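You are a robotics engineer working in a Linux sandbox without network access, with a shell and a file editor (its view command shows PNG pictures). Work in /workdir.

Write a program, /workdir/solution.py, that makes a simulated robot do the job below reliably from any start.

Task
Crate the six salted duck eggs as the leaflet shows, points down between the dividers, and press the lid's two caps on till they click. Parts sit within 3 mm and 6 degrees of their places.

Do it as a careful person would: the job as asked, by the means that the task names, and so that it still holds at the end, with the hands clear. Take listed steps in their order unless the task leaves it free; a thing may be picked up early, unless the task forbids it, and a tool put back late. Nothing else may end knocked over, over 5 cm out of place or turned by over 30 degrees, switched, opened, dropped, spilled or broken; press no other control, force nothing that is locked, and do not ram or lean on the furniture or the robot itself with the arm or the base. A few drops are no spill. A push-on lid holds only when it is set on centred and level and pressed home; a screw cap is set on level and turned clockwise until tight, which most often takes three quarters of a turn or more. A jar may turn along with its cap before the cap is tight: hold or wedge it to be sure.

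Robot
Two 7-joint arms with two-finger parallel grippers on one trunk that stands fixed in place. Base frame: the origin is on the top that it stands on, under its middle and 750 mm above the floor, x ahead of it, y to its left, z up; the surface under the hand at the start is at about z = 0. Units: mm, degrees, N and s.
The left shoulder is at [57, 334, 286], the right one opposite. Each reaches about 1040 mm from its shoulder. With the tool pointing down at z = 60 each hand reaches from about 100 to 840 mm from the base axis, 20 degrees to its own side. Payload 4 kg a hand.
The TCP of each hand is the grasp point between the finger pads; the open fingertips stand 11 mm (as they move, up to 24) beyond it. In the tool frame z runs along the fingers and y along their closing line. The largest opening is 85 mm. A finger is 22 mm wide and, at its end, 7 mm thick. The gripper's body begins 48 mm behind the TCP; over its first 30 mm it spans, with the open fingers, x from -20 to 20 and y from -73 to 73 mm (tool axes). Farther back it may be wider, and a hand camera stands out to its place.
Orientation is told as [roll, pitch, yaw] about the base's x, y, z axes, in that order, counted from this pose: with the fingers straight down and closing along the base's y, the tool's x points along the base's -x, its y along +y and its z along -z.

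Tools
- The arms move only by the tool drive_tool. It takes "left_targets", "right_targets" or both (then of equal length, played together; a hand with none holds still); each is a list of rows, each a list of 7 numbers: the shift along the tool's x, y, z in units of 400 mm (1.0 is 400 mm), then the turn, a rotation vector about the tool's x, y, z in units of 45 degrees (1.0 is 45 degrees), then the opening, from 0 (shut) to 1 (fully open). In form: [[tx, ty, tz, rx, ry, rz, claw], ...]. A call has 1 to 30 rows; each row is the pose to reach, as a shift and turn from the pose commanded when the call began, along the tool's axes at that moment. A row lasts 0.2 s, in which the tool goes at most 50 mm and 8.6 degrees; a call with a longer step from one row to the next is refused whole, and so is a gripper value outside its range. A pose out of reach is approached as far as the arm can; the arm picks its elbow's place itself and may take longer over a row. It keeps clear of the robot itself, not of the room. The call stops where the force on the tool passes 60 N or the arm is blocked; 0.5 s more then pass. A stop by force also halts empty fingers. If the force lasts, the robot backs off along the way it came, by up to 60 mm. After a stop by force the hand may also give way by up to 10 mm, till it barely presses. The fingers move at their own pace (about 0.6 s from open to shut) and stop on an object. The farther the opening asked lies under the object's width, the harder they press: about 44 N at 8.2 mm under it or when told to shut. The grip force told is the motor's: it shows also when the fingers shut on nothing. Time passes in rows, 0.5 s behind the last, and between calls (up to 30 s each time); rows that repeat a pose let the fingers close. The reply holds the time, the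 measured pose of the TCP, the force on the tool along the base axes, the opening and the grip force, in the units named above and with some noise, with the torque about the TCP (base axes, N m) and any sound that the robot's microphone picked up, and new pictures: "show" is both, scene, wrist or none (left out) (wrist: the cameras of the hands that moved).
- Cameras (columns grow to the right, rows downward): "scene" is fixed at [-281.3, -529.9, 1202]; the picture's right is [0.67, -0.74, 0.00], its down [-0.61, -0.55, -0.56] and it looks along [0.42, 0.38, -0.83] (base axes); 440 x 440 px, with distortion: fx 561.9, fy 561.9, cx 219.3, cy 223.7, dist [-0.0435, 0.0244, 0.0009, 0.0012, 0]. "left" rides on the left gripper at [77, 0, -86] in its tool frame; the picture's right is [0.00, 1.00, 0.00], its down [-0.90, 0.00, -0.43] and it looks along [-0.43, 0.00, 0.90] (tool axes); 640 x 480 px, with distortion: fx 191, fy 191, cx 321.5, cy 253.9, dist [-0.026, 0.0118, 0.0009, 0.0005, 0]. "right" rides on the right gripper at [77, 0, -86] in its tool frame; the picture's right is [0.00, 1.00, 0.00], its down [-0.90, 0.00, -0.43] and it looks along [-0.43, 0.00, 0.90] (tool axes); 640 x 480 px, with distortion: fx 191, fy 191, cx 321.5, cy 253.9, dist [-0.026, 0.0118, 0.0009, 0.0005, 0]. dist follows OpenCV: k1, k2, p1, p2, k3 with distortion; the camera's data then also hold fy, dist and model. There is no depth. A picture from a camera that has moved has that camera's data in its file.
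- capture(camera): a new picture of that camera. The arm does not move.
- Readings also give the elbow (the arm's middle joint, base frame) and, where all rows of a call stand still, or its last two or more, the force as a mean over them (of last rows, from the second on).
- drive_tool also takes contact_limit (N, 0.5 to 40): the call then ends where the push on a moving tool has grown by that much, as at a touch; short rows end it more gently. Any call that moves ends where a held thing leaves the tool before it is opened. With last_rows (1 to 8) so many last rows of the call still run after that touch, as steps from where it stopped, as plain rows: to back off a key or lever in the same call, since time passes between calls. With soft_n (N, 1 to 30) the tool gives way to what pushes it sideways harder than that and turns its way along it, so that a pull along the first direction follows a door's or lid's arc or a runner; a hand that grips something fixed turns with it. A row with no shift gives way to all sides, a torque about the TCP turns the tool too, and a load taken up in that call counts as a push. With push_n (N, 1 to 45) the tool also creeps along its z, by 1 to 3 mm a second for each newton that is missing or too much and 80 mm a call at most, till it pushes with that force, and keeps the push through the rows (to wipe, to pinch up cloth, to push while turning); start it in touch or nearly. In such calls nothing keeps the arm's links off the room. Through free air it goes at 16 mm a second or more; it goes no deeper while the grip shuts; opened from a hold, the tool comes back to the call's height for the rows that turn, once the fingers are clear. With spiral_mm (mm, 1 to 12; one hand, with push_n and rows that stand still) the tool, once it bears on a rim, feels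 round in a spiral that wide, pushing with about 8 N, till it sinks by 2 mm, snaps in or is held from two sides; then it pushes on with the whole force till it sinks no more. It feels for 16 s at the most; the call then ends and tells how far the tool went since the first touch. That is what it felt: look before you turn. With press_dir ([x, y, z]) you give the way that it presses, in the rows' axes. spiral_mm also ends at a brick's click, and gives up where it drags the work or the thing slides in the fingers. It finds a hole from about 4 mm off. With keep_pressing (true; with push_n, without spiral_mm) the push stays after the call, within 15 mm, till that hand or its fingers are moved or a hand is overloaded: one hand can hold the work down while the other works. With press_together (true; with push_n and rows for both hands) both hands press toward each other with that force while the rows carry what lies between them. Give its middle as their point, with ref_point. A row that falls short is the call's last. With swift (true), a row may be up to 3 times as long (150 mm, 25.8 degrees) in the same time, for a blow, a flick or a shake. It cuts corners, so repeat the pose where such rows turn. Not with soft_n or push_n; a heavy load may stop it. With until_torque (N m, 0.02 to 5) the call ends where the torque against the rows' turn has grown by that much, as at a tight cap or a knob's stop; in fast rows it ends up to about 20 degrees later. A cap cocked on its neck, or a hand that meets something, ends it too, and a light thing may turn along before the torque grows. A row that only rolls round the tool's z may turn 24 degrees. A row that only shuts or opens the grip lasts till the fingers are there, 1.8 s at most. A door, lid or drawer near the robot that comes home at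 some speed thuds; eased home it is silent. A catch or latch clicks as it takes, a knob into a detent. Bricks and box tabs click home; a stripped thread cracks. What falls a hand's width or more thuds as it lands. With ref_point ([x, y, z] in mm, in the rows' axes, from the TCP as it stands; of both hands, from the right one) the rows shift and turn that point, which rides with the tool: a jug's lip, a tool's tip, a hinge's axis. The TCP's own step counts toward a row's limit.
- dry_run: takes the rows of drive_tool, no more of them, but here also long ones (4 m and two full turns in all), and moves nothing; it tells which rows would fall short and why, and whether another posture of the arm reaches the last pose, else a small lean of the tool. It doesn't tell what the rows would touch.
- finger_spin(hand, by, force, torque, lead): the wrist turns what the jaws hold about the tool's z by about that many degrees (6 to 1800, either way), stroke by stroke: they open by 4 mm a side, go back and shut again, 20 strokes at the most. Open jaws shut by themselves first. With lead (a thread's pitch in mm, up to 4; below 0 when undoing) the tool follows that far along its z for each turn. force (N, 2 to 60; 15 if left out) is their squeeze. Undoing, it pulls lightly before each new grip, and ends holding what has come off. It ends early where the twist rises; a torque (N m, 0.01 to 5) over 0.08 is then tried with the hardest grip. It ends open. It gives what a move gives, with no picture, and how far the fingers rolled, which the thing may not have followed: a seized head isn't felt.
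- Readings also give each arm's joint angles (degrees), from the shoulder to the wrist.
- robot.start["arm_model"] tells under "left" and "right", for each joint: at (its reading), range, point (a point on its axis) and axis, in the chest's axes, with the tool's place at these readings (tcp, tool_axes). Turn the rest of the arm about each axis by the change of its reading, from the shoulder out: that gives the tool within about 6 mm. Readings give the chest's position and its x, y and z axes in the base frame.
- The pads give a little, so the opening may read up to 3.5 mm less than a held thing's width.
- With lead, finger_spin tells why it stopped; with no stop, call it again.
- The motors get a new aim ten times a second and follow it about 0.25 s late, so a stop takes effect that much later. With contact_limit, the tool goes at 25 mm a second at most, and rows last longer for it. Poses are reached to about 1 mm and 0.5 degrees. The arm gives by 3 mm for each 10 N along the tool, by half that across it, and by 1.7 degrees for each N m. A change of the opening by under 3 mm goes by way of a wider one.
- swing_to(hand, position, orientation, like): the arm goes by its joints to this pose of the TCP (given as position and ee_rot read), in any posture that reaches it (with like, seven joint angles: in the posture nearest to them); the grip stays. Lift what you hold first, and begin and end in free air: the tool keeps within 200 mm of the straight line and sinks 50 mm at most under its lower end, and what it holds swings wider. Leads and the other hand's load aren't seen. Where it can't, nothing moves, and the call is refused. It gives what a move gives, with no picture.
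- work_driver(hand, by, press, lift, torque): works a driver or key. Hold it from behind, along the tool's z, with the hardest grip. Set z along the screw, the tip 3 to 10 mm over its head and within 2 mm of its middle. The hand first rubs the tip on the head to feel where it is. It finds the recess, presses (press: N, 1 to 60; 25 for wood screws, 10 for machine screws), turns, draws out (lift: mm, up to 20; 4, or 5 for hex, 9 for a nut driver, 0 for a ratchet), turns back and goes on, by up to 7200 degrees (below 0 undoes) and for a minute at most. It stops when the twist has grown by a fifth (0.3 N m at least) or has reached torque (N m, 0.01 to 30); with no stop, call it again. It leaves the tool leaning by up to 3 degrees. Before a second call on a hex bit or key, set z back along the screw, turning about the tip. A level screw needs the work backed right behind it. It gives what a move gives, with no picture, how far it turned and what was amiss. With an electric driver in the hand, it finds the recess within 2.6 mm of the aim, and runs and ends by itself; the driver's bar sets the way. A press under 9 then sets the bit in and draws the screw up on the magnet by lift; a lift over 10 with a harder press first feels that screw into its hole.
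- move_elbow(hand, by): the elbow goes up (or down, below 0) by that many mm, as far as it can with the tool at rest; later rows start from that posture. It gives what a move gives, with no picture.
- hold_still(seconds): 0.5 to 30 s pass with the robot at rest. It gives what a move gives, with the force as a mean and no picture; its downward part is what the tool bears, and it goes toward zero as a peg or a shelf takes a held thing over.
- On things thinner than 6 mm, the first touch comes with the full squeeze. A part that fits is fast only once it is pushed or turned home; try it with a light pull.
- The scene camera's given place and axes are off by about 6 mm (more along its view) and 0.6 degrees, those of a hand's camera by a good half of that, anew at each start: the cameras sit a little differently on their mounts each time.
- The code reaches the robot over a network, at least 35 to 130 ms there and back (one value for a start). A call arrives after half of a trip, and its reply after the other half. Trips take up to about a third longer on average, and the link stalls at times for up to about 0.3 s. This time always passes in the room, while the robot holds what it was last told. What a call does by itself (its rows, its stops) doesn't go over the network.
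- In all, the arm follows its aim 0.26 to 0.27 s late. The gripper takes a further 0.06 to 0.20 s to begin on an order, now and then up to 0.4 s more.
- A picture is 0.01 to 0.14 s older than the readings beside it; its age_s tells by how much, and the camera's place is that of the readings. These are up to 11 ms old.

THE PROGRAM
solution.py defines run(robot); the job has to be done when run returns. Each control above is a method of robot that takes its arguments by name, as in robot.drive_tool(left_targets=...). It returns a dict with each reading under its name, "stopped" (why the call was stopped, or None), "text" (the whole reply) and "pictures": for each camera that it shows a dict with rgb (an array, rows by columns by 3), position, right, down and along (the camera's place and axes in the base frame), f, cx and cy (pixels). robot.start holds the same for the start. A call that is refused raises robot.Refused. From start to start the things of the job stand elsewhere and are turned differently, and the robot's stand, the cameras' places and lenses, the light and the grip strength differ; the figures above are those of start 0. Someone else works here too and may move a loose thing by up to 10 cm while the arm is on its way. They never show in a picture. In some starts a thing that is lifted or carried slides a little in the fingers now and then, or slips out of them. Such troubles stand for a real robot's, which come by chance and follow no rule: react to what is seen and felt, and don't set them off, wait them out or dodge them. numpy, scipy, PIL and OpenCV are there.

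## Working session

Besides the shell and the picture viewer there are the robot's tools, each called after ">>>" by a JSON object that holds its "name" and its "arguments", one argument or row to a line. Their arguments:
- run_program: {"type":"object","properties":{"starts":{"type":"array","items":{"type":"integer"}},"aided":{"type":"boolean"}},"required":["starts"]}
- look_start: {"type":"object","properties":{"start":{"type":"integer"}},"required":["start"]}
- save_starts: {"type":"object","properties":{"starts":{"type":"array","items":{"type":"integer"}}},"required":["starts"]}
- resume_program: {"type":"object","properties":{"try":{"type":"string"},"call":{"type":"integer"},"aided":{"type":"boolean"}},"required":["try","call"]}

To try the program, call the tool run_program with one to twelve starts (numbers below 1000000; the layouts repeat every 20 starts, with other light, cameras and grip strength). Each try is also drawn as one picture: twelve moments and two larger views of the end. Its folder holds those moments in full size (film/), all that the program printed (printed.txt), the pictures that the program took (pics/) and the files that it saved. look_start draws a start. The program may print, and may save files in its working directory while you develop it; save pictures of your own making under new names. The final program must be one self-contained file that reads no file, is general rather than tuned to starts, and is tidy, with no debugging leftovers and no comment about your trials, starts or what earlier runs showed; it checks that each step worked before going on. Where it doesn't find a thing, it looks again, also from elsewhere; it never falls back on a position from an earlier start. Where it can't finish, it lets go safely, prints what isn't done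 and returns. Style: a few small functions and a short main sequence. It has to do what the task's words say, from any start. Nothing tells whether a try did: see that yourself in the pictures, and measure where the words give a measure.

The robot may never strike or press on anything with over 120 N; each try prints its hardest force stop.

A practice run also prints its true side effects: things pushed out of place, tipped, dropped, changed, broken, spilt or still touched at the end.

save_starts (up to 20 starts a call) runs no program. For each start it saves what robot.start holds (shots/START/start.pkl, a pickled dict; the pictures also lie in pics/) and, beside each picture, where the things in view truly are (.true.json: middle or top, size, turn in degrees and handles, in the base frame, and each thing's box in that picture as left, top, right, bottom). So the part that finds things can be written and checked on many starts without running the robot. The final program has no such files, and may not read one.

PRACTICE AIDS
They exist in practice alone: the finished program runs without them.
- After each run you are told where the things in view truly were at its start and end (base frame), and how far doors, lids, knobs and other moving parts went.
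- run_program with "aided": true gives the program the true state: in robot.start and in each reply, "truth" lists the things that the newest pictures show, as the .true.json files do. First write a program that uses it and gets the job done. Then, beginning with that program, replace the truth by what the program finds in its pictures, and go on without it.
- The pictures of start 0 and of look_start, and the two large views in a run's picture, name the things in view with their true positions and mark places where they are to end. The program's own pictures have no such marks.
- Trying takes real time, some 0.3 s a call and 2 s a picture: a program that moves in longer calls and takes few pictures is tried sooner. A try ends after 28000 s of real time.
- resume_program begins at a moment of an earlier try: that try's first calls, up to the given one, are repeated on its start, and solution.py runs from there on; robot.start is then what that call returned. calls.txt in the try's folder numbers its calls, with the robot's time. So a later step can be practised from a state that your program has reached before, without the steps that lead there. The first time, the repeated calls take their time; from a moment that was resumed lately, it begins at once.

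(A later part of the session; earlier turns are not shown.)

```bash
cd /workdir && wc -l src/*.py dev/hooks.py && cat src/a_geometry.py src/b_vision.py
```

```text
  202 src/a_geometry.py
  150 src/b_vision.py
  134 src/c_hand.py
  260 src/d_job.py
   73 dev/hooks.py
  819 total
"""Crate six salted duck eggs: long divider, short dividers, eggs, lid, caps.

Every part is located by fitting its edges to the hand cameras' pictures. One hand
works while the other watches from the side. Poses are 4 x 4 matrices; mm, degrees, N.
"""
import itertools
import re
from dataclasses import dataclass, replace

import cv2
import numpy as np
from scipy import fft, ndimage
from scipy.spatial import ConvexHull
from scipy.spatial.transform import Rotation

inv, norm = np.linalg.inv, np.linalg.norm
BOTH = (-1, 1)


class Trouble(Exception):
    """A step did not work."""


# ---------------------------------------------------------------- poses

def pose(x=0.0, y=0.0, z=0.0, roll=0.0, pitch=0.0, yaw=0.0):
    frame = np.eye(4)
    frame[:3, :3] = Rotation.from_euler("xyz", [roll, pitch, yaw], degrees=True).as_matrix()
    frame[:3, 3] = x, y, z
    return frame


def numbers(frame):
    """x, y, z, roll, pitch and yaw of a pose."""
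    return np.r_[frame[:3, 3], Rotation.from_matrix(frame[:3, :3]).as_euler("xyz", degrees=True)]


def carry(frame, points):
    return np.asarray(points) @ frame[:3, :3].T + frame[:3, 3]


def raised(frame, by):
    return pose(z=by) @ frame


def heading(vector):
    return np.degrees(np.arctan2(vector[1], vector[0]))


def wrap(angle):
    return (angle + 180) % 360 - 180


def unit(vectors):
    return vectors / (norm(vectors, axis=-1, keepdims=True) + 1e-12)


def angle_between(a, b):
    return np.degrees(np.arccos(np.clip(a @ b, -1, 1)))


def tilt(frame):
    return angle_between(frame[:3, 2], (0, 0, 1))


def distance(a, b):
    return norm(a[:3, 3] - b[:3, 3])


# ---------------------------------------------------------------- the parts' shapes

def line(a, b, step=4):
    """Rows of point and direction along a straight edge."""
    a, b = np.array(a, float), np.array(b, float)
    count = max(1, round(norm(b - a) / step))
    return np.array([np.r_[a + (b - a) * (k + 0.5) / count, unit(b - a)] for k in range(count)])


def polygon(corners):
    return np.vstack([line(a, b) for a, b in zip(corners, np.roll(corners, 1, axis=0))])


def rectangle(x0, x1, y0, y1, z):
    return polygon([(x0, y0, z), (x1, y0, z), (x1, y1, z), (x0, y1, z)])


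def circle(x, y, z, radius, count=24):
    a = np.linspace(0, 2 * np.pi, count, endpoint=False)
    return np.c_[x + radius * np.cos(a), y + radius * np.sin(a), z + 0 * a, -np.sin(a), np.cos(a), 0 * a]


def lathe(x, y, heights, radii):
    """Rows of point and outward normal on a body of revolution."""
    out = circle(0, 0, 0, 1, 72)[:, :3]
    return np.vstack([np.c_[(x, y, z) + r * out, unit(dz * out - (0, 0, dr))] for z, r, dz, dr
                      in zip(heights, radii, np.gradient(heights), np.gradient(radii))])


def box(x0, x1, y0, y1, z0, z1):
    return np.array(list(itertools.product((x0, x1), (y0, y1), (z0, z1))), float)


def drum(x, y, z0, z1, radius):
    return np.vstack([circle(x, y, z, radius, 12)[:, :3] for z in (z0, z1)])


class Shape:
    """Convex solids that hide what is behind them, sharp edges, and a smooth skin."""

    def __init__(self, solids, edges=(), skin=()):
        self.pieces, self.corners = (solids, edges, skin), np.vstack(solids)
        self.solids = [np.unique(ConvexHull(s).equations.round(4), axis=0) for s in solids]
        self.edges = np.vstack([np.zeros((0, 6)), *edges])
        self.skin = np.vstack([np.zeros((0, 6)), *skin])

    def topped(self, other, height):
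        """This shape with another one on it, at that height."""
        return Shape(*([*own, *(rows + height * np.eye(rows.shape[1])[2] for rows in added)]
                       for own, added in zip(self.pieces, other.pieces)))

    def outline(self, eye):
        """The edges and the skin's silhouette as seen from eye."""
        sight = unit(self.skin[:, :3] - eye)
        rim = abs((sight * self.skin[:, 3:]).sum(1)) < 0.045
        return np.vstack([self.edges, np.c_[self.skin[rim, :3], np.cross(sight[rim], self.skin[rim, 3:])]])

    def hides(self, eye, points):
        hidden = np.zeros(len(points), bool)
        for planes in self.solids:
            rate = (points - eye) @ planes[:, :3].T + 1e-9
            meet = -(planes[:, :3] @ eye + planes[:, 3] + 0.3) / rate
            hidden |= np.where(rate < 0, meet, 0).max(1) < np.where(rate > 0, meet, 1).min(1)
        return hidden


POST_X, POST_TOP, RIM, SLOT_X = 98, 101, 41, 29
SEATS = [(x, y) for x in (-58, 0, 58) for y in (-29.5, 29.5)]


def crate_shape():
    solids = [box(86 * s, 110 * s, -65, 65, 0, 40.6) for s in BOTH]
    solids += [box(-110, 110, 57 * s, 65 * s, 0, 40.6) for s in BOTH]
    solids += [drum(POST_X * s, 0, RIM, POST_TOP, 5) for s in BOTH]
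    edges = [rectangle(-109.8, 109.8, -64.8, 64.8, 40.6), rectangle(-86.2, 86.2, -57.2, 57.2, 40.6)]
    edges += [circle(x, y, 25.1, 21.5) for x, y in SEATS]
    return Shape(solids, edges, [lathe(POST_X * s, 0, np.arange(46, 97, 4.0), np.full(13, 5.0)) for s in BOTH])


def lid_shape():
    solids, edges = [box(-40, 40, -7, 7, 45, 70), box(-87, 87, -8, 8, 40, 45)], []
    for s in BOTH:
        solids += [box(-108.6, 108.6, 18.2 * s, 43.7 * s, 40, 45), drum(POST_X * s, 0, 0, 46, 12),
                   box(87.2 * s, 108.6 * s, -64.7, 64.7, -3, 39.7)]
        edges += [rectangle(-108.6, 108.6, 18.2 * s, 43.7 * s, 45), line((-86, 7.9 * s, 45), (86, 7.9 * s, 45)),
                  circle(POST_X * s, 0, 46.2, 12), circle(POST_X * s, 0, 46.2, 5.5)]
        for t in BOTH:
            edges.append(polygon([(x * s, 64.7 * t, z) for x, z in ((87.2, 0), (108.6, 0), (108.6, 39.7), (87.2, 39.7))]))
            edges += [line((x * s, 45 * t, 39.7), (x * s, 64.7 * t, 39.7)) for x in (87.2, 108.6)]
            edges += [line((x * s, 12 * t, 0), (x * s, 64.7 * t, 0)) for x in (87.2, 108.6)]
    return Shape(solids, edges)


def divider_shape(half, notches, side):
    """A plate about its middle, notched half way from above (side 1) or from below (-1)."""
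    notch = [(-4.6, 18.7), (-2.7, 16.7), (-2.7, -1), (2.7, -1), (2.7, 16.7), (4.6, 18.7)]
    profile = [(half, 18.7), (half, -18.7), (-half, -18.7), (-half, 18.7)] + [(n + x, z) for n in notches for x, z in notch]
    edges = [polygon([(x, 1.8 * s, z * side) for x, z in profile]) for s in BOTH]
    edges += [line((x, -1, z * side), (x, 1, z * side), 0.5) for x, z in profile if abs(z) > 18]
    stops = [-half] + [n + 2.7 * s for n in notches for s in BOTH] + [half]
    teeth = [box(a, b, -1.9, 1.9, -16.7, 16.7) for a, b in zip(stops[::2], stops[1::2])]
    return Shape([box(-half, half, -1.9, 1.9, -18.7 * side, -side)] + teeth, edges)


def egg_shape():
    """An egg about its middle, point down."""
    t = -np.cos(np.linspace(0, np.pi, 49))
    skin = lathe(0, 0, 31 * t, 22.35 * np.sqrt(1 - t * t) * (1 + 0.14 * t))
    return Shape([skin.reshape(49, 72, 6)[::6, ::6, :3].reshape(-1, 3)], skin=[skin[144:-144]])


def cap_shape():
    """A cap about its middle: open below, with a rounded shoulder."""
    arc = np.radians(np.arange(0, 91, 10))
    skin = lathe(0, 0, np.r_[-9:8:2, 8 + 2 * np.sin(arc)], np.r_[[11.5] * 9, 9.5 + 2 * np.cos(arc)])
    return Shape([drum(0, 0, -10, 8.5, 11.5)], [circle(0, 0, -10, 11.5, 48)], [skin])


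def fingertip(gap):
    """How far the fingertips stand beyond the TCP."""
    return np.interp(gap, [0, 23, 45, 60, 85], [24, 24, 21.7, 18.6, 11])


def gripper_shape(gap):
    half, tip = gap / 2, fingertip(gap)
    solids = [box(-18, 18, -22, 22, 49, 80), box(-33, 33, -38, 38, 76, 320)]
    for s in BOTH:
        solids.append(box(-12.5, 12.5, (half - 0.5) * s, (half + 10) * s, -tip - 1.5, 40 - tip))
        solids.append(np.vstack([box(-9, 9, (half + 6) * s, (half + 15) * s, 14 - tip, 30 - tip),
                                 box(-20, 20, (half - 0.5) * s, (half + 32) * s, 40 - tip, 60 - tip),
                                 box(-20, 20, 6 * s, 50 * s, 72, 90)]))
    return Shape(solids)


# ---------------------------------------------------------------- seeing

CELL = 2.5
TABLE = np.mgrid[60:620:CELL, -600:600:CELL].transpose(1, 2, 0)


class View:
    """A picture, its camera's pose, and the (shape, pose) pairs of the hands that block it."""

    def __init__(self, picture, mount, hands):
        self.picture, self.hands = picture, hands
        self.camera = pose(*picture["position"])
        axes = np.transpose([picture[key] for key in ("right", "down", "along")])
        self.camera[:3, :3] = Rotation.from_matrix(axes).as_matrix()
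        self.camera = self.camera @ mount
        self.rgb = cv2.GaussianBlur(np.float32(picture["rgb"]), (0, 0), 0.8)
        grey = self.rgb.mean(2, keepdims=True)
        self.vivid = (2 * self.rgb - grey) * (120 / max(20, np.percentile(grey, 75)))

    def project(self, points):
        """Pixels of base-frame points; what is behind the camera lands outside the picture."""
        local = carry(inv(self.camera), points)
        x, y = (np.clip(local[..., k] / np.maximum(local[..., 2], 1e-3), -3, 3) for k in (0, 1))
        lens, r = self.picture, x * x + y * y
        k1, k2, p1, p2, k3 = lens.get("dist", np.zeros(5))
        gain = 1 + r * (k1 + r * (k2 + r * k3))
        x, y = x * gain + 2 * p1 * x * y + p2 * (r + 2 * x * x), y * gain + p1 * (r + 2 * y * y) + 2 * p2 * x * y
        return np.stack([lens["f"] * x + lens["cx"], lens.get("fy", lens["f"]) * y + lens["cy"]], -1)

    def shows(self, points, blockers=()):
        pixels = self.project(points)
        seen = ((pixels > 4) & (pixels < np.array(self.rgb.shape[1::-1]) - 5)).all(1)
        for shape, frame in [*self.hands, *blockers]:
            back = inv(frame)
            seen[seen] = ~shape.hides(carry(back, self.camera[:3, 3]), carry(back, points[seen]))
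        return seen

    def plan(self, image, height):
        """The image laid flat on the level plane at that height, and where it is valid."""
        points = np.dstack([TABLE, np.full(TABLE.shape[:2], height)])
        seen = self.shows(points[::4, ::4].reshape(-1, 3)).reshape(points[::4, ::4, 0].shape)
        return sample(image, self.project(points)), np.kron(ndimage.binary_erosion(seen), np.ones((4, 4)))

    def edge_peaks(self, pixels, normals, offsets):
        """Strength, 0 to 1, of the edges that cross each normal at each offset."""
        tangents = normals[:, None, ::-1] * (1, -1)
        spots = pixels[:, None] + normals[:, None] * offsets[:, None]

        def slope(step, side):
            return norm(sum(sample(self.vivid, spots + k * side + step) - sample(self.vivid, spots + k * side - step)
                            for k in (-1, 0, 1)), axis=2) / 3

        across, along = slope(0.75 * normals[:, None], tangents), slope(0.75 * tangents, normals[:, None])
        strength = np.maximum(across - 1.5 * along, 0) ** 2
        peak = across >= ndimage.maximum_filter1d(across, 7, axis=1, mode="constant", cval=np.inf)
        return peak * strength / (strength + 36)


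def sample(image, pixels):
    return cv2.remap(image, np.float32(pixels), None, cv2.INTER_CUBIC, borderMode=cv2.BORDER_REPLICATE)


def edge_evidence(view, shape, frame, pivot, blockers, offsets):
    """For each visible outline point: the edges near it, and how far it moves across itself
    for a step of the thing about pivot (six columns) and of the camera (six more)."""
    outline = shape.outline(carry(inv(frame), view.camera[:3, 3]))
    outline = outline[view.shows(carry(frame, outline[:, :3]), [(shape, frame), *blockers])]
    if len(outline) == 0:
        return np.zeros((0, len(offsets))), np.zeros((0, 12))
    points = carry(frame, outline[:, :3])
    pixels = view.project(points)
    normals = unit(view.project(carry(frame, outline[:, :3] + 0.1 * outline[:, 3:])) - pixels)[:, ::-1] * (1, -1)
    steps = [about @ pose(*step) @ inv(about) for about, size in ((pivot, 0.01), (view.camera, -0.01))
             for step in np.eye(6) * size]
    rates = [((view.project(carry(step, points)) - pixels) * normals).sum(1) * 100 for step in steps]
    return view.edge_peaks(pixels, normals, offsets), np.transpose(rates)


def best_step(peaks, rates, offsets, spread, moved):
    """The step that lays the outline on the most edges: random trials, then least squares."""
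    trials = np.random.default_rng(0).normal(size=(1500, 12)) * spread * np.linspace(0, 1.2, 1500)[:, None]
    blurred = ndimage.gaussian_filter1d(ndimage.maximum_filter1d(peaks, 5, axis=1), 3, axis=1, mode="constant")
    bins = np.clip(np.rint((trials @ rates.T - offsets[0]) * 4), 0, len(offsets) - 1).astype(int)
    step = trials[blurred[np.arange(len(peaks)), bins].sum(1).argmax()]
    for width in (2, 1.5, 1, 1, 0.7, 0.7, 0.7):
        nearness = peaks * np.exp(-0.5 * ((offsets - (rates @ step)[:, None]) / width) ** 2)
        weight, scaled = nearness.max(1), rates * spread
        pull = scaled.T @ (weight * offsets[nearness.argmax(1)]) - moved / np.maximum(spread, 1e-9)
        step = spread * np.linalg.solve(scaled.T * weight @ scaled + np.eye(12), pull)
    return step, weight.sum() / max(len(weight), 25)


def fit(views, shape, frame, spread, blockers=(), pivot=None, camera_spread=(0,) * 6):
    """Refine a pose that is unsure by spread (about pivot). Returns the pose, the share of the
    outline that lies on edges, and the correction that was made to the views' cameras."""
    spread, moved, mount = np.r_[spread, camera_spread], np.zeros(12), np.eye(4)
    pivot = frame if pivot is None else pivot
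    for reach in (14, 5, 3):
        offsets = np.arange(-reach, reach + 0.1, 0.25)
        evidence = [edge_evidence(view, shape, frame, pivot, blockers, offsets) for view in views]
        step, score = best_step(*map(np.vstack, zip(*evidence)), offsets, spread, moved)
        moved += step
        frame, pivot = pivot @ pose(*step[:6]) @ inv(pivot) @ frame, pivot @ pose(*step[:6])
        mount = mount @ pose(*step[6:])
        for view in views:
            view.camera = view.camera @ pose(*step[6:])
    return frame, score, mount


def summits(scores, count):
    """Indices of the highest local maxima of a map of the table."""
    cells = np.argwhere((scores == ndimage.maximum_filter(scores, 7)) & (scores > 0))
    return sorted(map(tuple, cells), key=lambda cell: -scores[cell])[:count]


def search_edges(view, shape, rest, top):
    """Likely poses of a thing that rests at that height, from the level edges of its top."""
    plan, valid = view.plan(view.vivid, rest + top)
    dx, dy = np.gradient(cv2.GaussianBlur(plan, (0, 0), 0.8), axis=(0, 1))
    field = ((dx + 1j * dy) ** 2).sum(2)
    spectrum = fft.fft2(np.complex64(field * valid / (abs(field) + 60)))
    edges = shape.edges[(abs(shape.edges[:, 2] - top) < 2) & (abs(shape.edges[:, 5]) < 0.1)]
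    places, ways = edges[:, :2] @ (1, 1j) / CELL, edges[:, 3:5] @ (1, 1j)
    yaws, scores = np.arange(-180, 0, 2.5), []
    for turn in np.exp(1j * np.radians(yaws)):
        stencil, cells = np.zeros_like(spectrum), np.round(places * turn)
        stencil[cells.real.astype(int), cells.imag.astype(int)] = -(ways * turn) ** 2
        scores.append(fft.ifft2(spectrum * fft.fft2(stencil).conj()).real)
    best = np.argmax(scores, 0)
    return [pose(*TABLE[cell], rest, yaw=yaws[best[cell]]) for cell in summits(np.max(scores, 0), 4)]


def search_colour(view, shape, rest, tint):
    """Likely poses of a thing that rests at that height: patches that stand out in that
    mix of red, green and blue, and keep its size over several thresholds."""
    length, width, tall = np.ptp(shape.corners, axis=0)
    image = np.float32(np.log(view.rgb + 4) @ tint)
    plans, valid = np.stack([view.plan(image, rest + min(0.36 * tall, 15) * s) for s in (-1, 0, 1)], 1)
    plan = ndimage.grey_closing(np.where(valid, plans, image.max()).min(0), 4)
    votes, yaws = np.zeros((2, *plan.shape))
    for level in np.arange(np.percentile(plans[valid > 0], 70) + 0.15, image.max(), 0.06):
        for contour in cv2.findContours(np.uint8(plan > level).T.copy(), cv2.RETR_LIST, cv2.CHAIN_APPROX_NONE)[0]:
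            (x, y), (a, b), yaw = cv2.minAreaRect(contour)
            fits = abs(max(a, b) * CELL - length) < 13 and abs(min(a, b) * CELL - width) < 13
            if fits and cv2.contourArea(contour, oriented=True) <= 0:
                votes[round(x), round(y)] += 1
                yaws[round(x), round(y)] = yaw + 90 * (a < b)
    support = ndimage.gaussian_filter(votes, 2) * (votes > 0) - 0.1
    return [pose(*TABLE[cell], rest, yaw=yaws[cell]) for cell in summits(support, 12)]
```

```bash
cd /workdir && cat src/c_hand.py
```

```text
# ---------------------------------------------------------------- moving

TOOL = np.diag([-1.0, 1, -1, 1])
CAMERA, WRIST = (-77, 0, 86), (0, 0, 309)
FAR_X = 500
BODY = [(0, 0, -20), (0, 0, 50), CAMERA, (0, 0, 120), (0, 0, 210), WRIST]


def between(a, b, share, turn_share=None):
    """The pose that lies that share of the way from a to b."""
    turn = Rotation.from_matrix(b[:3, :3] @ a[:3, :3].T).as_rotvec()
    frame = a + share * (b - a)
    frame[:3, :3] = Rotation.from_rotvec(turn * (turn_share or share)).as_matrix() @ a[:3, :3]
    return frame


def turn_between(a, b):
    return np.degrees(Rotation.from_matrix(b[:3, :3] @ a[:3, :3].T).magnitude())


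class Hand:
    """One arm. Its frame lies at the TCP: z up the wrist, y along the closing line, the camera at -x."""

    def __init__(self, robot, name, side):
        self.robot, self.name, self.side, self.other = robot, name, side, None
        self.shoulder, self.mount = np.array([60, 330 * side, 286]), np.eye(4)
        self.load, self.source, self.sounds = None, None, []
        self.read(robot.start)
        self.aim, self.opening = self.frame, 85

    def read(self, reply):
        self.reply, self.gap = reply, reply[self.name + "_finger_gap"]
        self.frame = pose(*reply[self.name + "_position"], *reply[self.name + "_ee_rot"])
        self.sounds += re.findall(r"\b(?:snap|click|pop)\b", reply["text"])

    def drive(self, path, options):
        rows = [np.r_[s[:3, 3] / 400, Rotation.from_matrix(s[:3, :3]).as_rotvec(degrees=True) / 45,
                      self.opening / 85].tolist() for s in TOOL @ inv(self.aim) @ path @ TOOL]
        self.read(self.robot.drive_tool(**{self.name + "_targets": rows}, **options))
        short, askew = distance(path[-1], self.frame), turn_between(path[-1], self.frame)
        there = not self.reply["stopped"] and short < 12 and askew < 4
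        self.aim = between(path[-1], self.frame, 0.5 if there and short < 5 else 1, 0.2 if askew < 1.5 else 1)
        return there

    def move(self, *stops, step=40, **options):
        """Go through these poses in straight lines; tells whether the last one was reached."""
        path = []
        for a, b in zip((self.aim, *stops), stops):
            count = 1 + int(max(distance(a, b) / step, turn_between(a, b) / 8))
            path += [between(a, b, (k + 1) / count) for k in range(count)]
        return all(self.drive(path[k:k + 30], options) for k in range(0, len(path), 30))

    def grip(self, opening):
        self.opening = np.clip(opening, 0, 85)
        self.move(self.aim, self.aim)

    def holds(self):
        return self.gap > 1.5 and self.reply[self.name + "_finger_force"] > 2

    def reach(self, frame):
        return norm(carry(frame, WRIST) - self.shoulder)

    def easy_yaw(self, frame):
        """The yaw that leaves the last joint in the middle of its range."""
        return heading(carry(frame, WRIST) - self.shoulder) + 180

    def twist(self, frame):
        return wrap(numbers(frame)[5] - self.easy_yaw(frame))

    def strain(self, frame):
        """Near 0 for an easy pose, over 1 for one that the arm cannot take."""
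        reach, twist = self.reach(frame), abs(self.twist(frame))
        return max(0, (300 - reach) / 35, (reach - 660) / 50, (twist - 110) / 50) ** 2 + twist / 1000

    def eased(self, frame, least=295):
        """The pose, shifted outward if the wrist would be too near the shoulder."""
        while self.reach(frame) < least:
            frame = pose(*3 * unit(frame[:2, 3] - self.shoulder[:2])) @ frame
        return frame

    def travel(self, target, height=160):
        """Up, across at that height or more, and warily down to target."""
        start, end = (np.r_[numbers(f)[:5], self.easy_yaw(f) + self.twist(f)] for f in (self.aim, target))
        start[2], end[2] = max(start[2], height), max(end[2], height)
        count = 2 + int(max(abs(end - start) / (80, 80, 80, 15, 15, 15)))
        least = min(295, self.reach(pose(*start)), self.reach(pose(*end)))
        across = self.move(*(self.eased(pose(*stop), least) for stop in np.linspace(start, end, count)))
        if not across or (target[2, 3] < height and not self.move(target, step=5, contact_limit=6)):
            raise Trouble(f"the {self.name} hand was stopped on its way")

    def swing(self, frame, last_joint=0):
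        """Go there in the elbow-up posture, from which the whole table is within the joints' ranges."""
        place = numbers(frame).tolist()
        self.read(self.robot.swing_to(hand=self.name, position=place[:3], orientation=place[3:],
                                      like=[0, 10, 0, 120, 0, 55, last_joint]))
        self.aim = self.frame
        if distance(frame, self.frame) > 5 or turn_between(frame, self.frame) > 2:
            raise Trouble(f"the {self.name} arm did not reach its working posture")

    def get_ready(self):
        self.move(pose(360, 330 * self.side, 200))
        self.robot.move_elbow(hand=self.name, by=200)
        self.swing(pose(360, 330 * self.side, 200, yaw=90 * self.side), 90)

    def station(self, frame):
        """Go to a place in free air, and unwind the arm there if it has wound up."""
        self.travel(frame, frame[2, 3])
        if abs(self.reply[self.name + "_joint angles"][2]) > 50:
            self.swing(frame)

    def make_way(self, y):
        """Wait on this hand's own side, clear of work at that y."""
        spot = pose(380, self.side * max(330, self.side * y + 300), 200, yaw=180)
        if distance(spot, self.frame) > 20:
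            self.station(spot)

    def lookout(self, work, slant):
        """Poses, close by and aside, from which to watch the other hand at that angle to its closing line."""
        def option(bearing, turn, lean, away):
            near = pose(*work[:2, 3], min(work[2, 3] + 35 + away, 215), yaw=bearing * self.side)
            near = near @ pose(150 + away, pitch=lean) @ pose(yaw=turn)
            aside, body = pose(0, 60 * self.side, 40) @ near, carry(near, BODY)
            room = min(norm(body[:, None] - carry(work, BODY), axis=2).min() - 160, FAR_X - body[:3, 0].max(), 0)
            sight = 90 - abs(angle_between(unit(carry(near, CAMERA)[:2] - work[:2, 3]), work[:2, 1]) - 90)
            flaws = room / 30, (sight - slant) / 50, (abs(turn) - 70) / 40, away / 80
            return 3 * max(self.strain(near), self.strain(aside)) + norm(flaws) ** 2, near, aside

        choices = itertools.product(range(0, 120, 15), (-70, -45, 45, 70, 95), (0, 18), (0, 40))
        return min(itertools.starmap(option, choices), key=lambda o: o[0])[1:]

    def look(self):
        picture = self.robot.capture(camera=self.name)["pictures"][self.name]
        return View(picture, self.mount, [(gripper_shape(hand.gap), hand.frame) for hand in (self, self.other)])
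```

```bash
cd /workdir && cat src/d_job.py; cat dev/hooks.py; cat dev/B dev/S dev/L
```

```text
# ---------------------------------------------------------------- the parts

def grips(centre, rise, length):
    """Hand poses in a part's frame, upright and leaning about centre; a leaning fingertip needs to rise."""
    return [pose(z=rise * np.sin(np.radians(lean))) @ pose(*centre, pitch=lean) @ pose(z=length)
            for lean in range(0, 45, 5)]


def end_first(half):
    """A divider's way into its slots: one end, then the other."""
    slope = pose(z=-19, pitch=np.degrees(3.7 / half)) @ pose(z=19)
    return [pose(x, 0, z) @ slope for x, z in ((-1.5, 44), (-1.5, 30), (2, 30), (2, 23))] + [pose(0.5, 0, 19)]


@dataclass(eq=False)
class Kind:
    name: str
    shape: Shape
    rest: float                  # height of its frame where it is laid out
    least: float                 # least share of its outline that has to be seen
    top: float = None            # it is sought by the edges at this height ...
    tint: tuple = None           # ... or by this colour
    width: float = 0             # between the fingers
    grips: list = None
    turns: tuple = (0, 180)      # yaws at which it may be picked up
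    seatings: tuple = (0, 180)   # yaws at which it may be put in
    way: list = None             # poses on the way down to its seat
    slant: float = 0             # the watching camera's angle to the closing line
    swing: float = 4             # how far it may have turned in the fingers
    touch: float = 8             # the force that tells that it is down


CRATE = Kind("crate", crate_shape(), 0, 0.55, top=40.6)
LONG = Kind("long divider", divider_shape(84.6, (-SLOT_X, SLOT_X), 1), 29, 0.38, tint=(0, 0, -0.7),
            width=4, grips=grips((0, 0, 0), 11, 24), way=end_first(85))
SHORT = replace(LONG, name="short divider", shape=divider_shape(55.6, (0,), -1),
                grips=grips((18, 0, 0), 11, 24), way=end_first(56))
EGG = Kind("egg", egg_shape(), 40, 0.45, tint=(-5, 5, 0), width=45, grips=grips((0, 0, 1.5), 10, 21.7),
           turns=range(0, 360, 15), way=[pose(z=42)], slant=65, swing=0, touch=2.5)
LID = Kind("lid", lid_shape(), 8, 0.55, top=45, width=14, grips=grips((0, 0, 47), 11, 24), way=[pose(z=68)])
CAP = Kind("cap", cap_shape(), 18, 0.5, tint=(1.3, -2.6, 1.3), width=23, grips=grips((0, 0, 2), 0, 16),
           turns=EGG.turns, seatings=EGG.turns, way=[pose(z=22)], slant=65)
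SHUT_CRATE = replace(CRATE, shape=CRATE.shape.topped(LID.shape, RIM), top=RIM + LID.top)

STEPS = [(LONG, pose(z=30)), *((SHORT, pose(SLOT_X * s, 0, 30, yaw=90)) for s in BOTH),
         *((EGG, pose(x, y, 43.2, yaw=-45 if x * y > 0 else 45)) for x, y in SEATS),
         (LID, pose(z=RIM)), *((CAP, pose(POST_X * s, 0, POST_TOP - 3)) for s in BOTH)]


def sight(view, kind, rough=False):
    """The poses of all things of this kind in a picture, the clearest first; rough if the camera's height is unsure."""
    search = search_colour if kind.tint else search_edges
    fits = [fit([view], kind.shape, guess, (3, 3, 3 * rough, 0, 0, 2)) for error in ((-9, 0, 9) if rough else (0,))
            for guess in search(view, kind.shape, kind.rest + error, kind.tint or kind.top)]
    return [frame for frame, score, _ in sorted(fits, key=lambda f: -f[1]) if score > kind.least]


def locate(views, kind, guess, spread, blockers=(), pivot=None):
    frame, score, _ = fit(views, kind.shape, guess, spread, blockers, pivot)
    if score < kind.least:
        raise Trouble(f"the {kind.name} is not where it was expected")
    return frame


def easiest(hand, place, yaws, grip):
    """Of a part's equivalent poses the one that is easiest to hold by this grip, after its cost."""
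    def cost(frame):
        crossing = max(0, -hand.side * frame[1, 2])
        return hand.strain(frame) + (2 * crossing) ** 2

    return min(((cost(place @ pose(yaw=yaw) @ grip), place @ pose(yaw=yaw)) for yaw in yaws), key=lambda o: o[0])


def within(frame, other, half_x, half_y):
    return (abs(numbers(inv(frame) @ other)[:2]) < (half_x, half_y)).all()


# ---------------------------------------------------------------- the job

class Packer:
    """The two hands, and what they know of the crate."""

    def __init__(self, robot):
        self.errors = (Trouble, robot.Refused)
        self.hands = self.left, self.right = Hand(robot, "left", 1), Hand(robot, "right", -1)
        self.left.other, self.right.other = self.right, self.left
        self.crate, self.crate_kind, self.packed = None, CRATE, []

    def persist(self, action, *arguments):
        for left in reversed(range(6)):
            try:
                return action(*arguments)
            except self.errors as trouble:
                if not left:
                    raise
                print(f"Trying again: {trouble}")

    def find(self, hand, kind, rough=False):
        """Look for the crate, or for parts outside it, from one vantage after another."""
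        for x, y, pitch in ((300, 0, -12), (370, 0, 0), (250, -110, -10), (300, 110, -8), (260, 0, -15)):
            y = hand.side * (y + (290 if kind.grips else 40))
            hand.other.make_way(y)
            hand.station(pose(x, y, 230, pitch=pitch, yaw=180))
            view = hand.look()
            covers = [self.crate, *(sight(view, LID) if kind in (LONG, SHORT) else ())] if kind.grips else []
            found = [part for part in sight(view, kind, rough) if not any(within(c, part, 120, 75) for c in covers)]
            if found:
                return found
        raise Trouble(f"no {kind.name} is to be seen")

    def calibrate(self, hand):
        """See the crate from three sides: that tells both its place and how the camera sits on the hand."""
        crate, views = self.find(hand, CRATE, True)[0], []
        hand.other.make_way(crate[1, 3])
        for twist in (-90, 0, 90):
            hand.travel(hand.eased(pose(*crate[:2, 3], 150, yaw=hand.easy_yaw(crate) + twist) @ pose(30)), 150)
            views.append(hand.look())
        seen = [sight(view, CRATE, True) for view in views]
        if not all(seen):
            raise Trouble("the crate is not where it was expected")
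        system = np.vstack([np.c_[-view.camera[:3, :3], np.eye(3, 2)] for view in views])
        *shift, x, y = np.linalg.lstsq(system, np.concatenate([poses[0][:3, 3] for poses in seen]), rcond=None)[0]
        for view in views:
            view.camera = view.camera @ pose(*shift)
        self.crate, score, rest = fit(views, CRATE.shape, pose(x, y, yaw=numbers(seen[1][0])[5]), (1, 1, 0, 0, 0, 1),
                                      camera_spread=(1.5, 1.5, 1.5, 0.4, 0.4, 0.4))
        if score < 0.75:
            raise Trouble("the three views of the crate do not agree")
        hand.mount = hand.mount @ pose(*shift) @ rest

    def contents(self):
        return [(kind.shape, self.crate @ seat) for kind, seat in self.packed]

    def inspect(self, blockers=()):
        """Take a picture with each hand and update the crate's pose from them."""
        views = [hand.look() for hand in self.hands]
        self.crate = locate(views, self.crate_kind, self.crate, (2, 2, 0, 0, 0, 1), [*self.contents(), *blockers])
        return views

    def pick(self, hand, kind, seat):
        part, *others = self.find(hand, kind)
        others = [other for other in others if distance(part, other) > 15]
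        turns = [t for t in kind.turns if not any(within(part @ pose(yaw=t), o, 30, 50) for o in others)] or kind.turns
        grip = min(kind.grips, key=lambda g: easiest(hand, part, turns, g)[0] + tilt(g) / 20
                   + easiest(hand, self.crate @ seat, kind.seatings, g)[0])
        part = easiest(hand, part, turns, grip)[1]
        hand.opening = kind.width + 20
        hand.travel(raised(part @ grip, 50))
        part = locate([hand.look()], kind, part, (3, 3, 0, 0, 0, 1.5))
        if not hand.move(raised(part @ grip, 30), part @ grip, step=5, contact_limit=4):
            raise Trouble(f"the fingers met something by the {kind.name}")
        part = locate([hand.look()], kind, part, (1, 1, 0, 0, 0, 1))
        hand.grip(kind.width - 9)
        x, _, z, _, pitch, _ = numbers(inv(hand.frame) @ part)
        hand.load, hand.source = pose(x, 0, z, pitch=pitch), part
        if not (abs(hand.gap - kind.width) < 4.5 and hand.move(raised(hand.aim, 40), step=10) and hand.holds()):
            hand.grip(max(hand.gap, kind.width) + 20)
            raise Trouble(f"the {kind.name} is not in the fingers")

    def lower(self, hand, kind, way, goal):
        """Take the load along its way, then feel for the bottom; tells how far over the goal it stopped."""
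        *stops, above, below = (goal @ stop @ inv(hand.load) for stop in (*way, pose(z=4), pose(z=-3)))
        if hand.move(stops[0]) and hand.move(*stops, above, step=3, contact_limit=8) and hand.move(above):
            hand.move(below, step=1, contact_limit=kind.touch)
        return (hand.frame @ hand.load - goal)[2, 3]

    def insert(self, hand, kind, seat):
        """Bring a part down into its seat; it is still held at the end."""
        if hand.holds():
            self.crate = self.find(hand.other, self.crate_kind)[0]
        else:
            self.pick(hand, kind, seat)
        seat = inv(self.crate) @ easiest(hand, self.crate @ seat, kind.seatings, inv(hand.load))[1]
        hover = raised(self.crate @ seat @ kind.way[0] @ inv(hand.load), 5)
        near, aside = hand.other.lookout(hover, kind.slant)
        hand.other.opening = 10
        hand.other.travel(aside)
        hand.travel(hover, 190 if kind is LID else 175)
        hand.other.move(near)
        views = self.inspect([(kind.shape, hand.frame @ hand.load)])
        hand.load = inv(hand.frame) @ locate(views, kind, hand.frame @ hand.load, (3, 0, 3, 0, kind.swing, 0),
                                             pivot=hand.frame @ pose(z=-15))
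        hand.sounds.clear()
        down = self.lower(hand, kind, kind.way, self.crate @ seat) < (8 if kind is EGG else 3.5) and hand.holds()
        if not down or (kind is CAP and not self.press(hand)):
            hand.move(raised(hand.aim, hover[2, 3] - hand.aim[2, 3]), step=10)
            raise Trouble(f"the {kind.name} did not go home")

    def press(self, hand):
        """Press the held cap on; tells whether it has clicked and stayed on."""
        for force in (25, 33, 42):
            hand.move(*[hand.aim] * 6, push_n=force)
            if hand.sounds and hand.sounds[-1] != "pop":
                return True
        return False

    def release(self, hand, kind, seat):
        """Let go, rise, and tell how the part sits, in the frame of its seat."""
        hand.grip(kind.width + 5)
        hand.move(raised(hand.aim, 55), step=20)
        views = self.inspect([(kind.shape, self.crate @ seat)])
        goal, spread = self.crate @ seat, (0, 0, 0, 8, 8, 0) if kind is EGG else (1, 1, 2, 1, 2, 1)
        return inv(goal) @ locate(views, kind, goal, spread, [(CRATE.shape, self.crate), *self.contents()], raised(goal, -7.5))

    def straighten(self, hand, seat, offset):
        """Turn a leaning egg upright in its cell, from a grip that leans half as far."""
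        goal = self.crate @ seat
        egg = goal @ offset
        goal = easiest(hand, goal, EGG.seatings, inv(hand.load))[1]
        lean = between(np.eye(4), inv(goal) @ egg @ inv(self.crate @ seat) @ goal, 1, min(0.5, 6 / tilt(offset)))
        grip = raised(goal @ lean @ min(EGG.grips, key=lambda g: hand.strain(goal @ g) + tilt(g) / 20), 5.8 + 0.55 * tilt(lean))
        hand.move(raised(grip, 30))
        hand.move(raised(grip, 25), grip, step=3, contact_limit=4)
        hand.grip(EGG.width - 9)
        hand.load = inv(hand.frame) @ goal @ between(np.eye(4), lean, 1, 2)
        hand.move(raised(hand.aim, 6))
        self.lower(hand, EGG, [pose(z=7)], goal)

    def pack(self, kind, seat):
        hand = self.left if kind is EGG else self.right
        self.persist(self.insert, hand, kind, seat)
        offset = self.release(hand, kind, seat)
        for _ in range(5):
            if kind is EGG and tilt(offset) > 3.5:
                self.straighten(hand, seat, offset)
                offset = self.release(hand, kind, seat)
        if norm(offset[:3, 3]) > 3 or tilt(offset) > 6:
            raise Trouble(f"the {kind.name} does not sit right")
        self.packed.append((kind, seat))
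        if kind is LID:
            self.crate_kind = SHUT_CRATE

    def withdraw(self, hand):
        """Put back what is still held, and take the hand clear."""
        if hand.holds():
            hand.travel(raised(hand.source @ inv(hand.load), 30), 190)
            hand.move(raised(hand.aim, -33), step=2, contact_limit=3)
            hand.grip(hand.gap + 10)
        hand.make_way(0)


def run(robot):
    packer = Packer(robot)
    try:
        for hand in packer.hands:
            packer.persist(hand.get_ready)
        for hand in packer.hands:
            packer.persist(packer.calibrate, hand)
        for kind, seat in STEPS:
            packer.pack(kind, seat)
        print("The crate is packed and both caps have clicked.")
    except packer.errors as trouble:
        print(f"Stopped: {trouble}. Not done:", ", ".join(kind.name for kind, _ in STEPS[len(packer.packed):]))
    for hand in packer.hands:
        try:
            packer.withdraw(hand)
        except packer.errors as trouble:
            print(f"Not clear: {trouble}")

# ================= dev hooks
import pickle, os
np.set_printoptions(precision=1, suppress=True, linewidth=200)
class Spy:
    def __init__(s, robot):
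        s.r, s.start, s.Refused, s.n = robot, robot.start, robot.Refused, 0
        s.truth = robot.start.get("truth"); s.f = open("log.txt", "w"); s.known = set(); s.note(robot.start, quiet=True)
    def note(s, r, quiet=False):
        for t in r.get("truth") or []:
            key = (t["name"], tuple(t["centre"]), t["tilt"], t["yaw"] if "egg" != t["name"][-3:] and "cap" not in t["name"] else 0)
            if key not in s.known:
                new = not quiet and not any(k[0] == key[0] and norm(np.subtract(k[1], key[1])) < 6 for k in s.known)
                free = all(r[h + "_finger_force"] < 4 or r[h + "_finger_gap"] < 1 or norm(np.subtract(r[h + "_position"], key[1])) > 60 for h in ("left", "right") if h + "_position" in r)
                s.known.add(key); s.log("      TRUE", *key, "MOVED@%d" % s.n if new and free else "")
        if r.get("truth"): s.truth = r["truth"]
    def log(s, *a): print(*a, file=s.f, flush=True)
    def __getattr__(s, name):
        def call(**kw):
            try: r = getattr(s.r, name)(**kw)
            except s.r.Refused as e:
                s.log("REFUSED", name, e); raise
            s.n += 1
            h = kw.get("hand") or kw.get("camera") or ("left" if "left_targets" in kw else "right")
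            if name in ("capture", "dry_run"): s.log(s.n, name, h); s.note(r); return r
            extra = [l for l in r["text"].split("\n") if l and not l.startswith(("left_", "right_", "chest", "t:")) and "joints allow" not in l]
            extra = [e.replace("the force on the tool changed by as much as was asked; the commanded pose now lies on the row's line, as far along as the tool got", "TOUCH") for e in extra]
            s.log(s.n, name[:5], h[0], r["t"], {k: (len(v) if k.endswith("targets") else v) for k, v in kw.items() if k not in ("hand", "position", "orientation", "like") and not k.endswith("targets")} or "",
                  r[h + "_position"], r[h + "_ee_rot"], "F", r[h + "_contact_force"], "g", r[h + "_finger_gap"], r[h + "_finger_force"], "j", [int(a) for a in r[h + "_joint angles"]], *extra)
            s.note(r)
            if r.get("truth") and r[h + "_finger_force"] > 4 and r[h + "_finger_gap"] > 1:
                H = pose(*r[h + "_position"], *r[h + "_ee_rot"])
                t = min((t for t in r["truth"] if "board" not in t["name"] and "crate" not in t["name"]), key=lambda t: norm(carry(H, (0, 0, -25)) - t["centre"]))
                s.log("      INHAND", t["name"], carry(inv(H), t["centre"]), t["tilt"])
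            return r
        return call
SPY = []
def log(*a): SPY[0].log("   ", *a)
_look = Hand.look
def look(self):
    v = _look(self)
    p = dict(v.picture); p["rgb"] = cv2.imencode(".png", p["rgb"])[1]
    pickle.dump(dict(picture=p, mount=self.mount, hands=[(h.gap, h.frame) for h in (self, self.other)], truth=SPY[0].truth), open(f"v{SPY[0].n:03d}_{self.name}.pkl", "wb"))
    return v
Hand.look = look
_fit = fit
def fit(views, shape, frame, spread, *a, **k):
    out = _fit(views, shape, frame, spread, *a, **k)
    log("fit", len(views), np.ptp(shape.corners, axis=0).round().astype(int), numbers(out[0]), "d", numbers(inv(frame) @ out[0]), "score %.2f" % out[1])
    return out
_print = print
def print(*a, **k):
    _print(*a, **k)
    if "file" not in k: log("PRINT", *a)
_pack = Packer.pack
def pack(self, kind, seat):
    log("=====", kind.name); _pack(self, kind, seat)
Packer.pack = pack
_lower = Packer.lower
def lower(self, hand, *a):
    log("held", numbers(hand.load)); r = _lower(self, hand, *a); log("lowered %.1f" % r); return r
Packer.lower = lower
_release = Packer.release
def release(self, hand, kind, seat):
    o = _release(self, hand, kind, seat); extra = ()
    if SPY[0].truth:
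        t = min(SPY[0].truth, key=lambda t: norm((self.crate @ seat)[:3, 3] - t['centre']) + 999 * (not t['name'].endswith(kind.name))); extra = ('true', carry(inv(self.crate @ seat), t['centre']), t['tilt'])
    log('RESULT', kind.name, numbers(o), 'tilt %.1f' % tilt(o), *extra); return o
Packer.release = release
_run = run
def run(robot):
    SPY.append(Spy(robot))
    _run(SPY[0])
#!/bin/bash
cd /workdir; cat src/*.py $* dev/hooks.py > solution.py; python3 -c "import solution"
#!/usr/bin/env python3
"summary of runs: S RUNNO"
import sys,re,glob,numpy as np
for d in sys.argv[1:]:
  for f in sorted(glob.glob(f'/workdir/runs/{int(d):03d}_*/log.txt')):
    L=[l.rstrip() for l in open(f)]; o=f.split('/')[3]
    for h in 'lr':
        J=np.array([eval(re.search(r' j (\[[^]]*\])',l).group(1)) for l in L if re.match(r'\d+ drive '+h,l)][1:] or [[0]*7])
        o+=' | '+' '.join('j%d %d'%(k+1,abs(J[:,k]).max()) for k in (0,3,6))+' sw%d'%sum(bool(re.match(r'\d+ swing '+h,l)) for l in L)
    print(o,'| tilts',' '.join(re.search(r'tilt (\S+)',l).group(1)+('/'+l.split()[-1] if 'true' in l else '') for l in L if 'RESULT egg' in l),'| low',' '.join(l.split()[-1] for l in L if 'lowered' in l))
    last=''
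    for l in L:
        s=re.sub(r'F \[[^]]*\]|hand out of reach, approached as far as the arm can|; the commanded pose is now the measured one|\(1 is at the shoulder\)','',l).strip()
        if l[:1].isdigit(): last=l.split()[0]
        if re.search('left the tool|thud|pop|leant|REFUSED|passed its|blocked',l) or ('out of reach' in l and 'move_' not in l): print('  ',s[:230])
        if 'PRINT' in l and 'packed' not in l: print('   @'+last,s[6:100])
#!/bin/bash
sed -n "/^$2 /,/^$3 /p" /workdir/runs/$1/log.txt | sed -E "${J:-s/ j \[[^]]*\]//}" | sed -E 's/stops so far: [0-9]+, the hardest at [0-9]+ N//; s/; the commanded pose is now the measured one//' | sed -E "s,\{.contact_limit.: ([0-9.]+)\},cl\1,; s,stopped in row,row," | cut -c1-${W:-170} | grep -v -E "capture|INHAND|${X:-zzz}"
```

```bash
cd /workdir && dev/B && ls runs | tail -5
```

```text
016_start11
016_start12
016_start4
016_start5
016_start7
```

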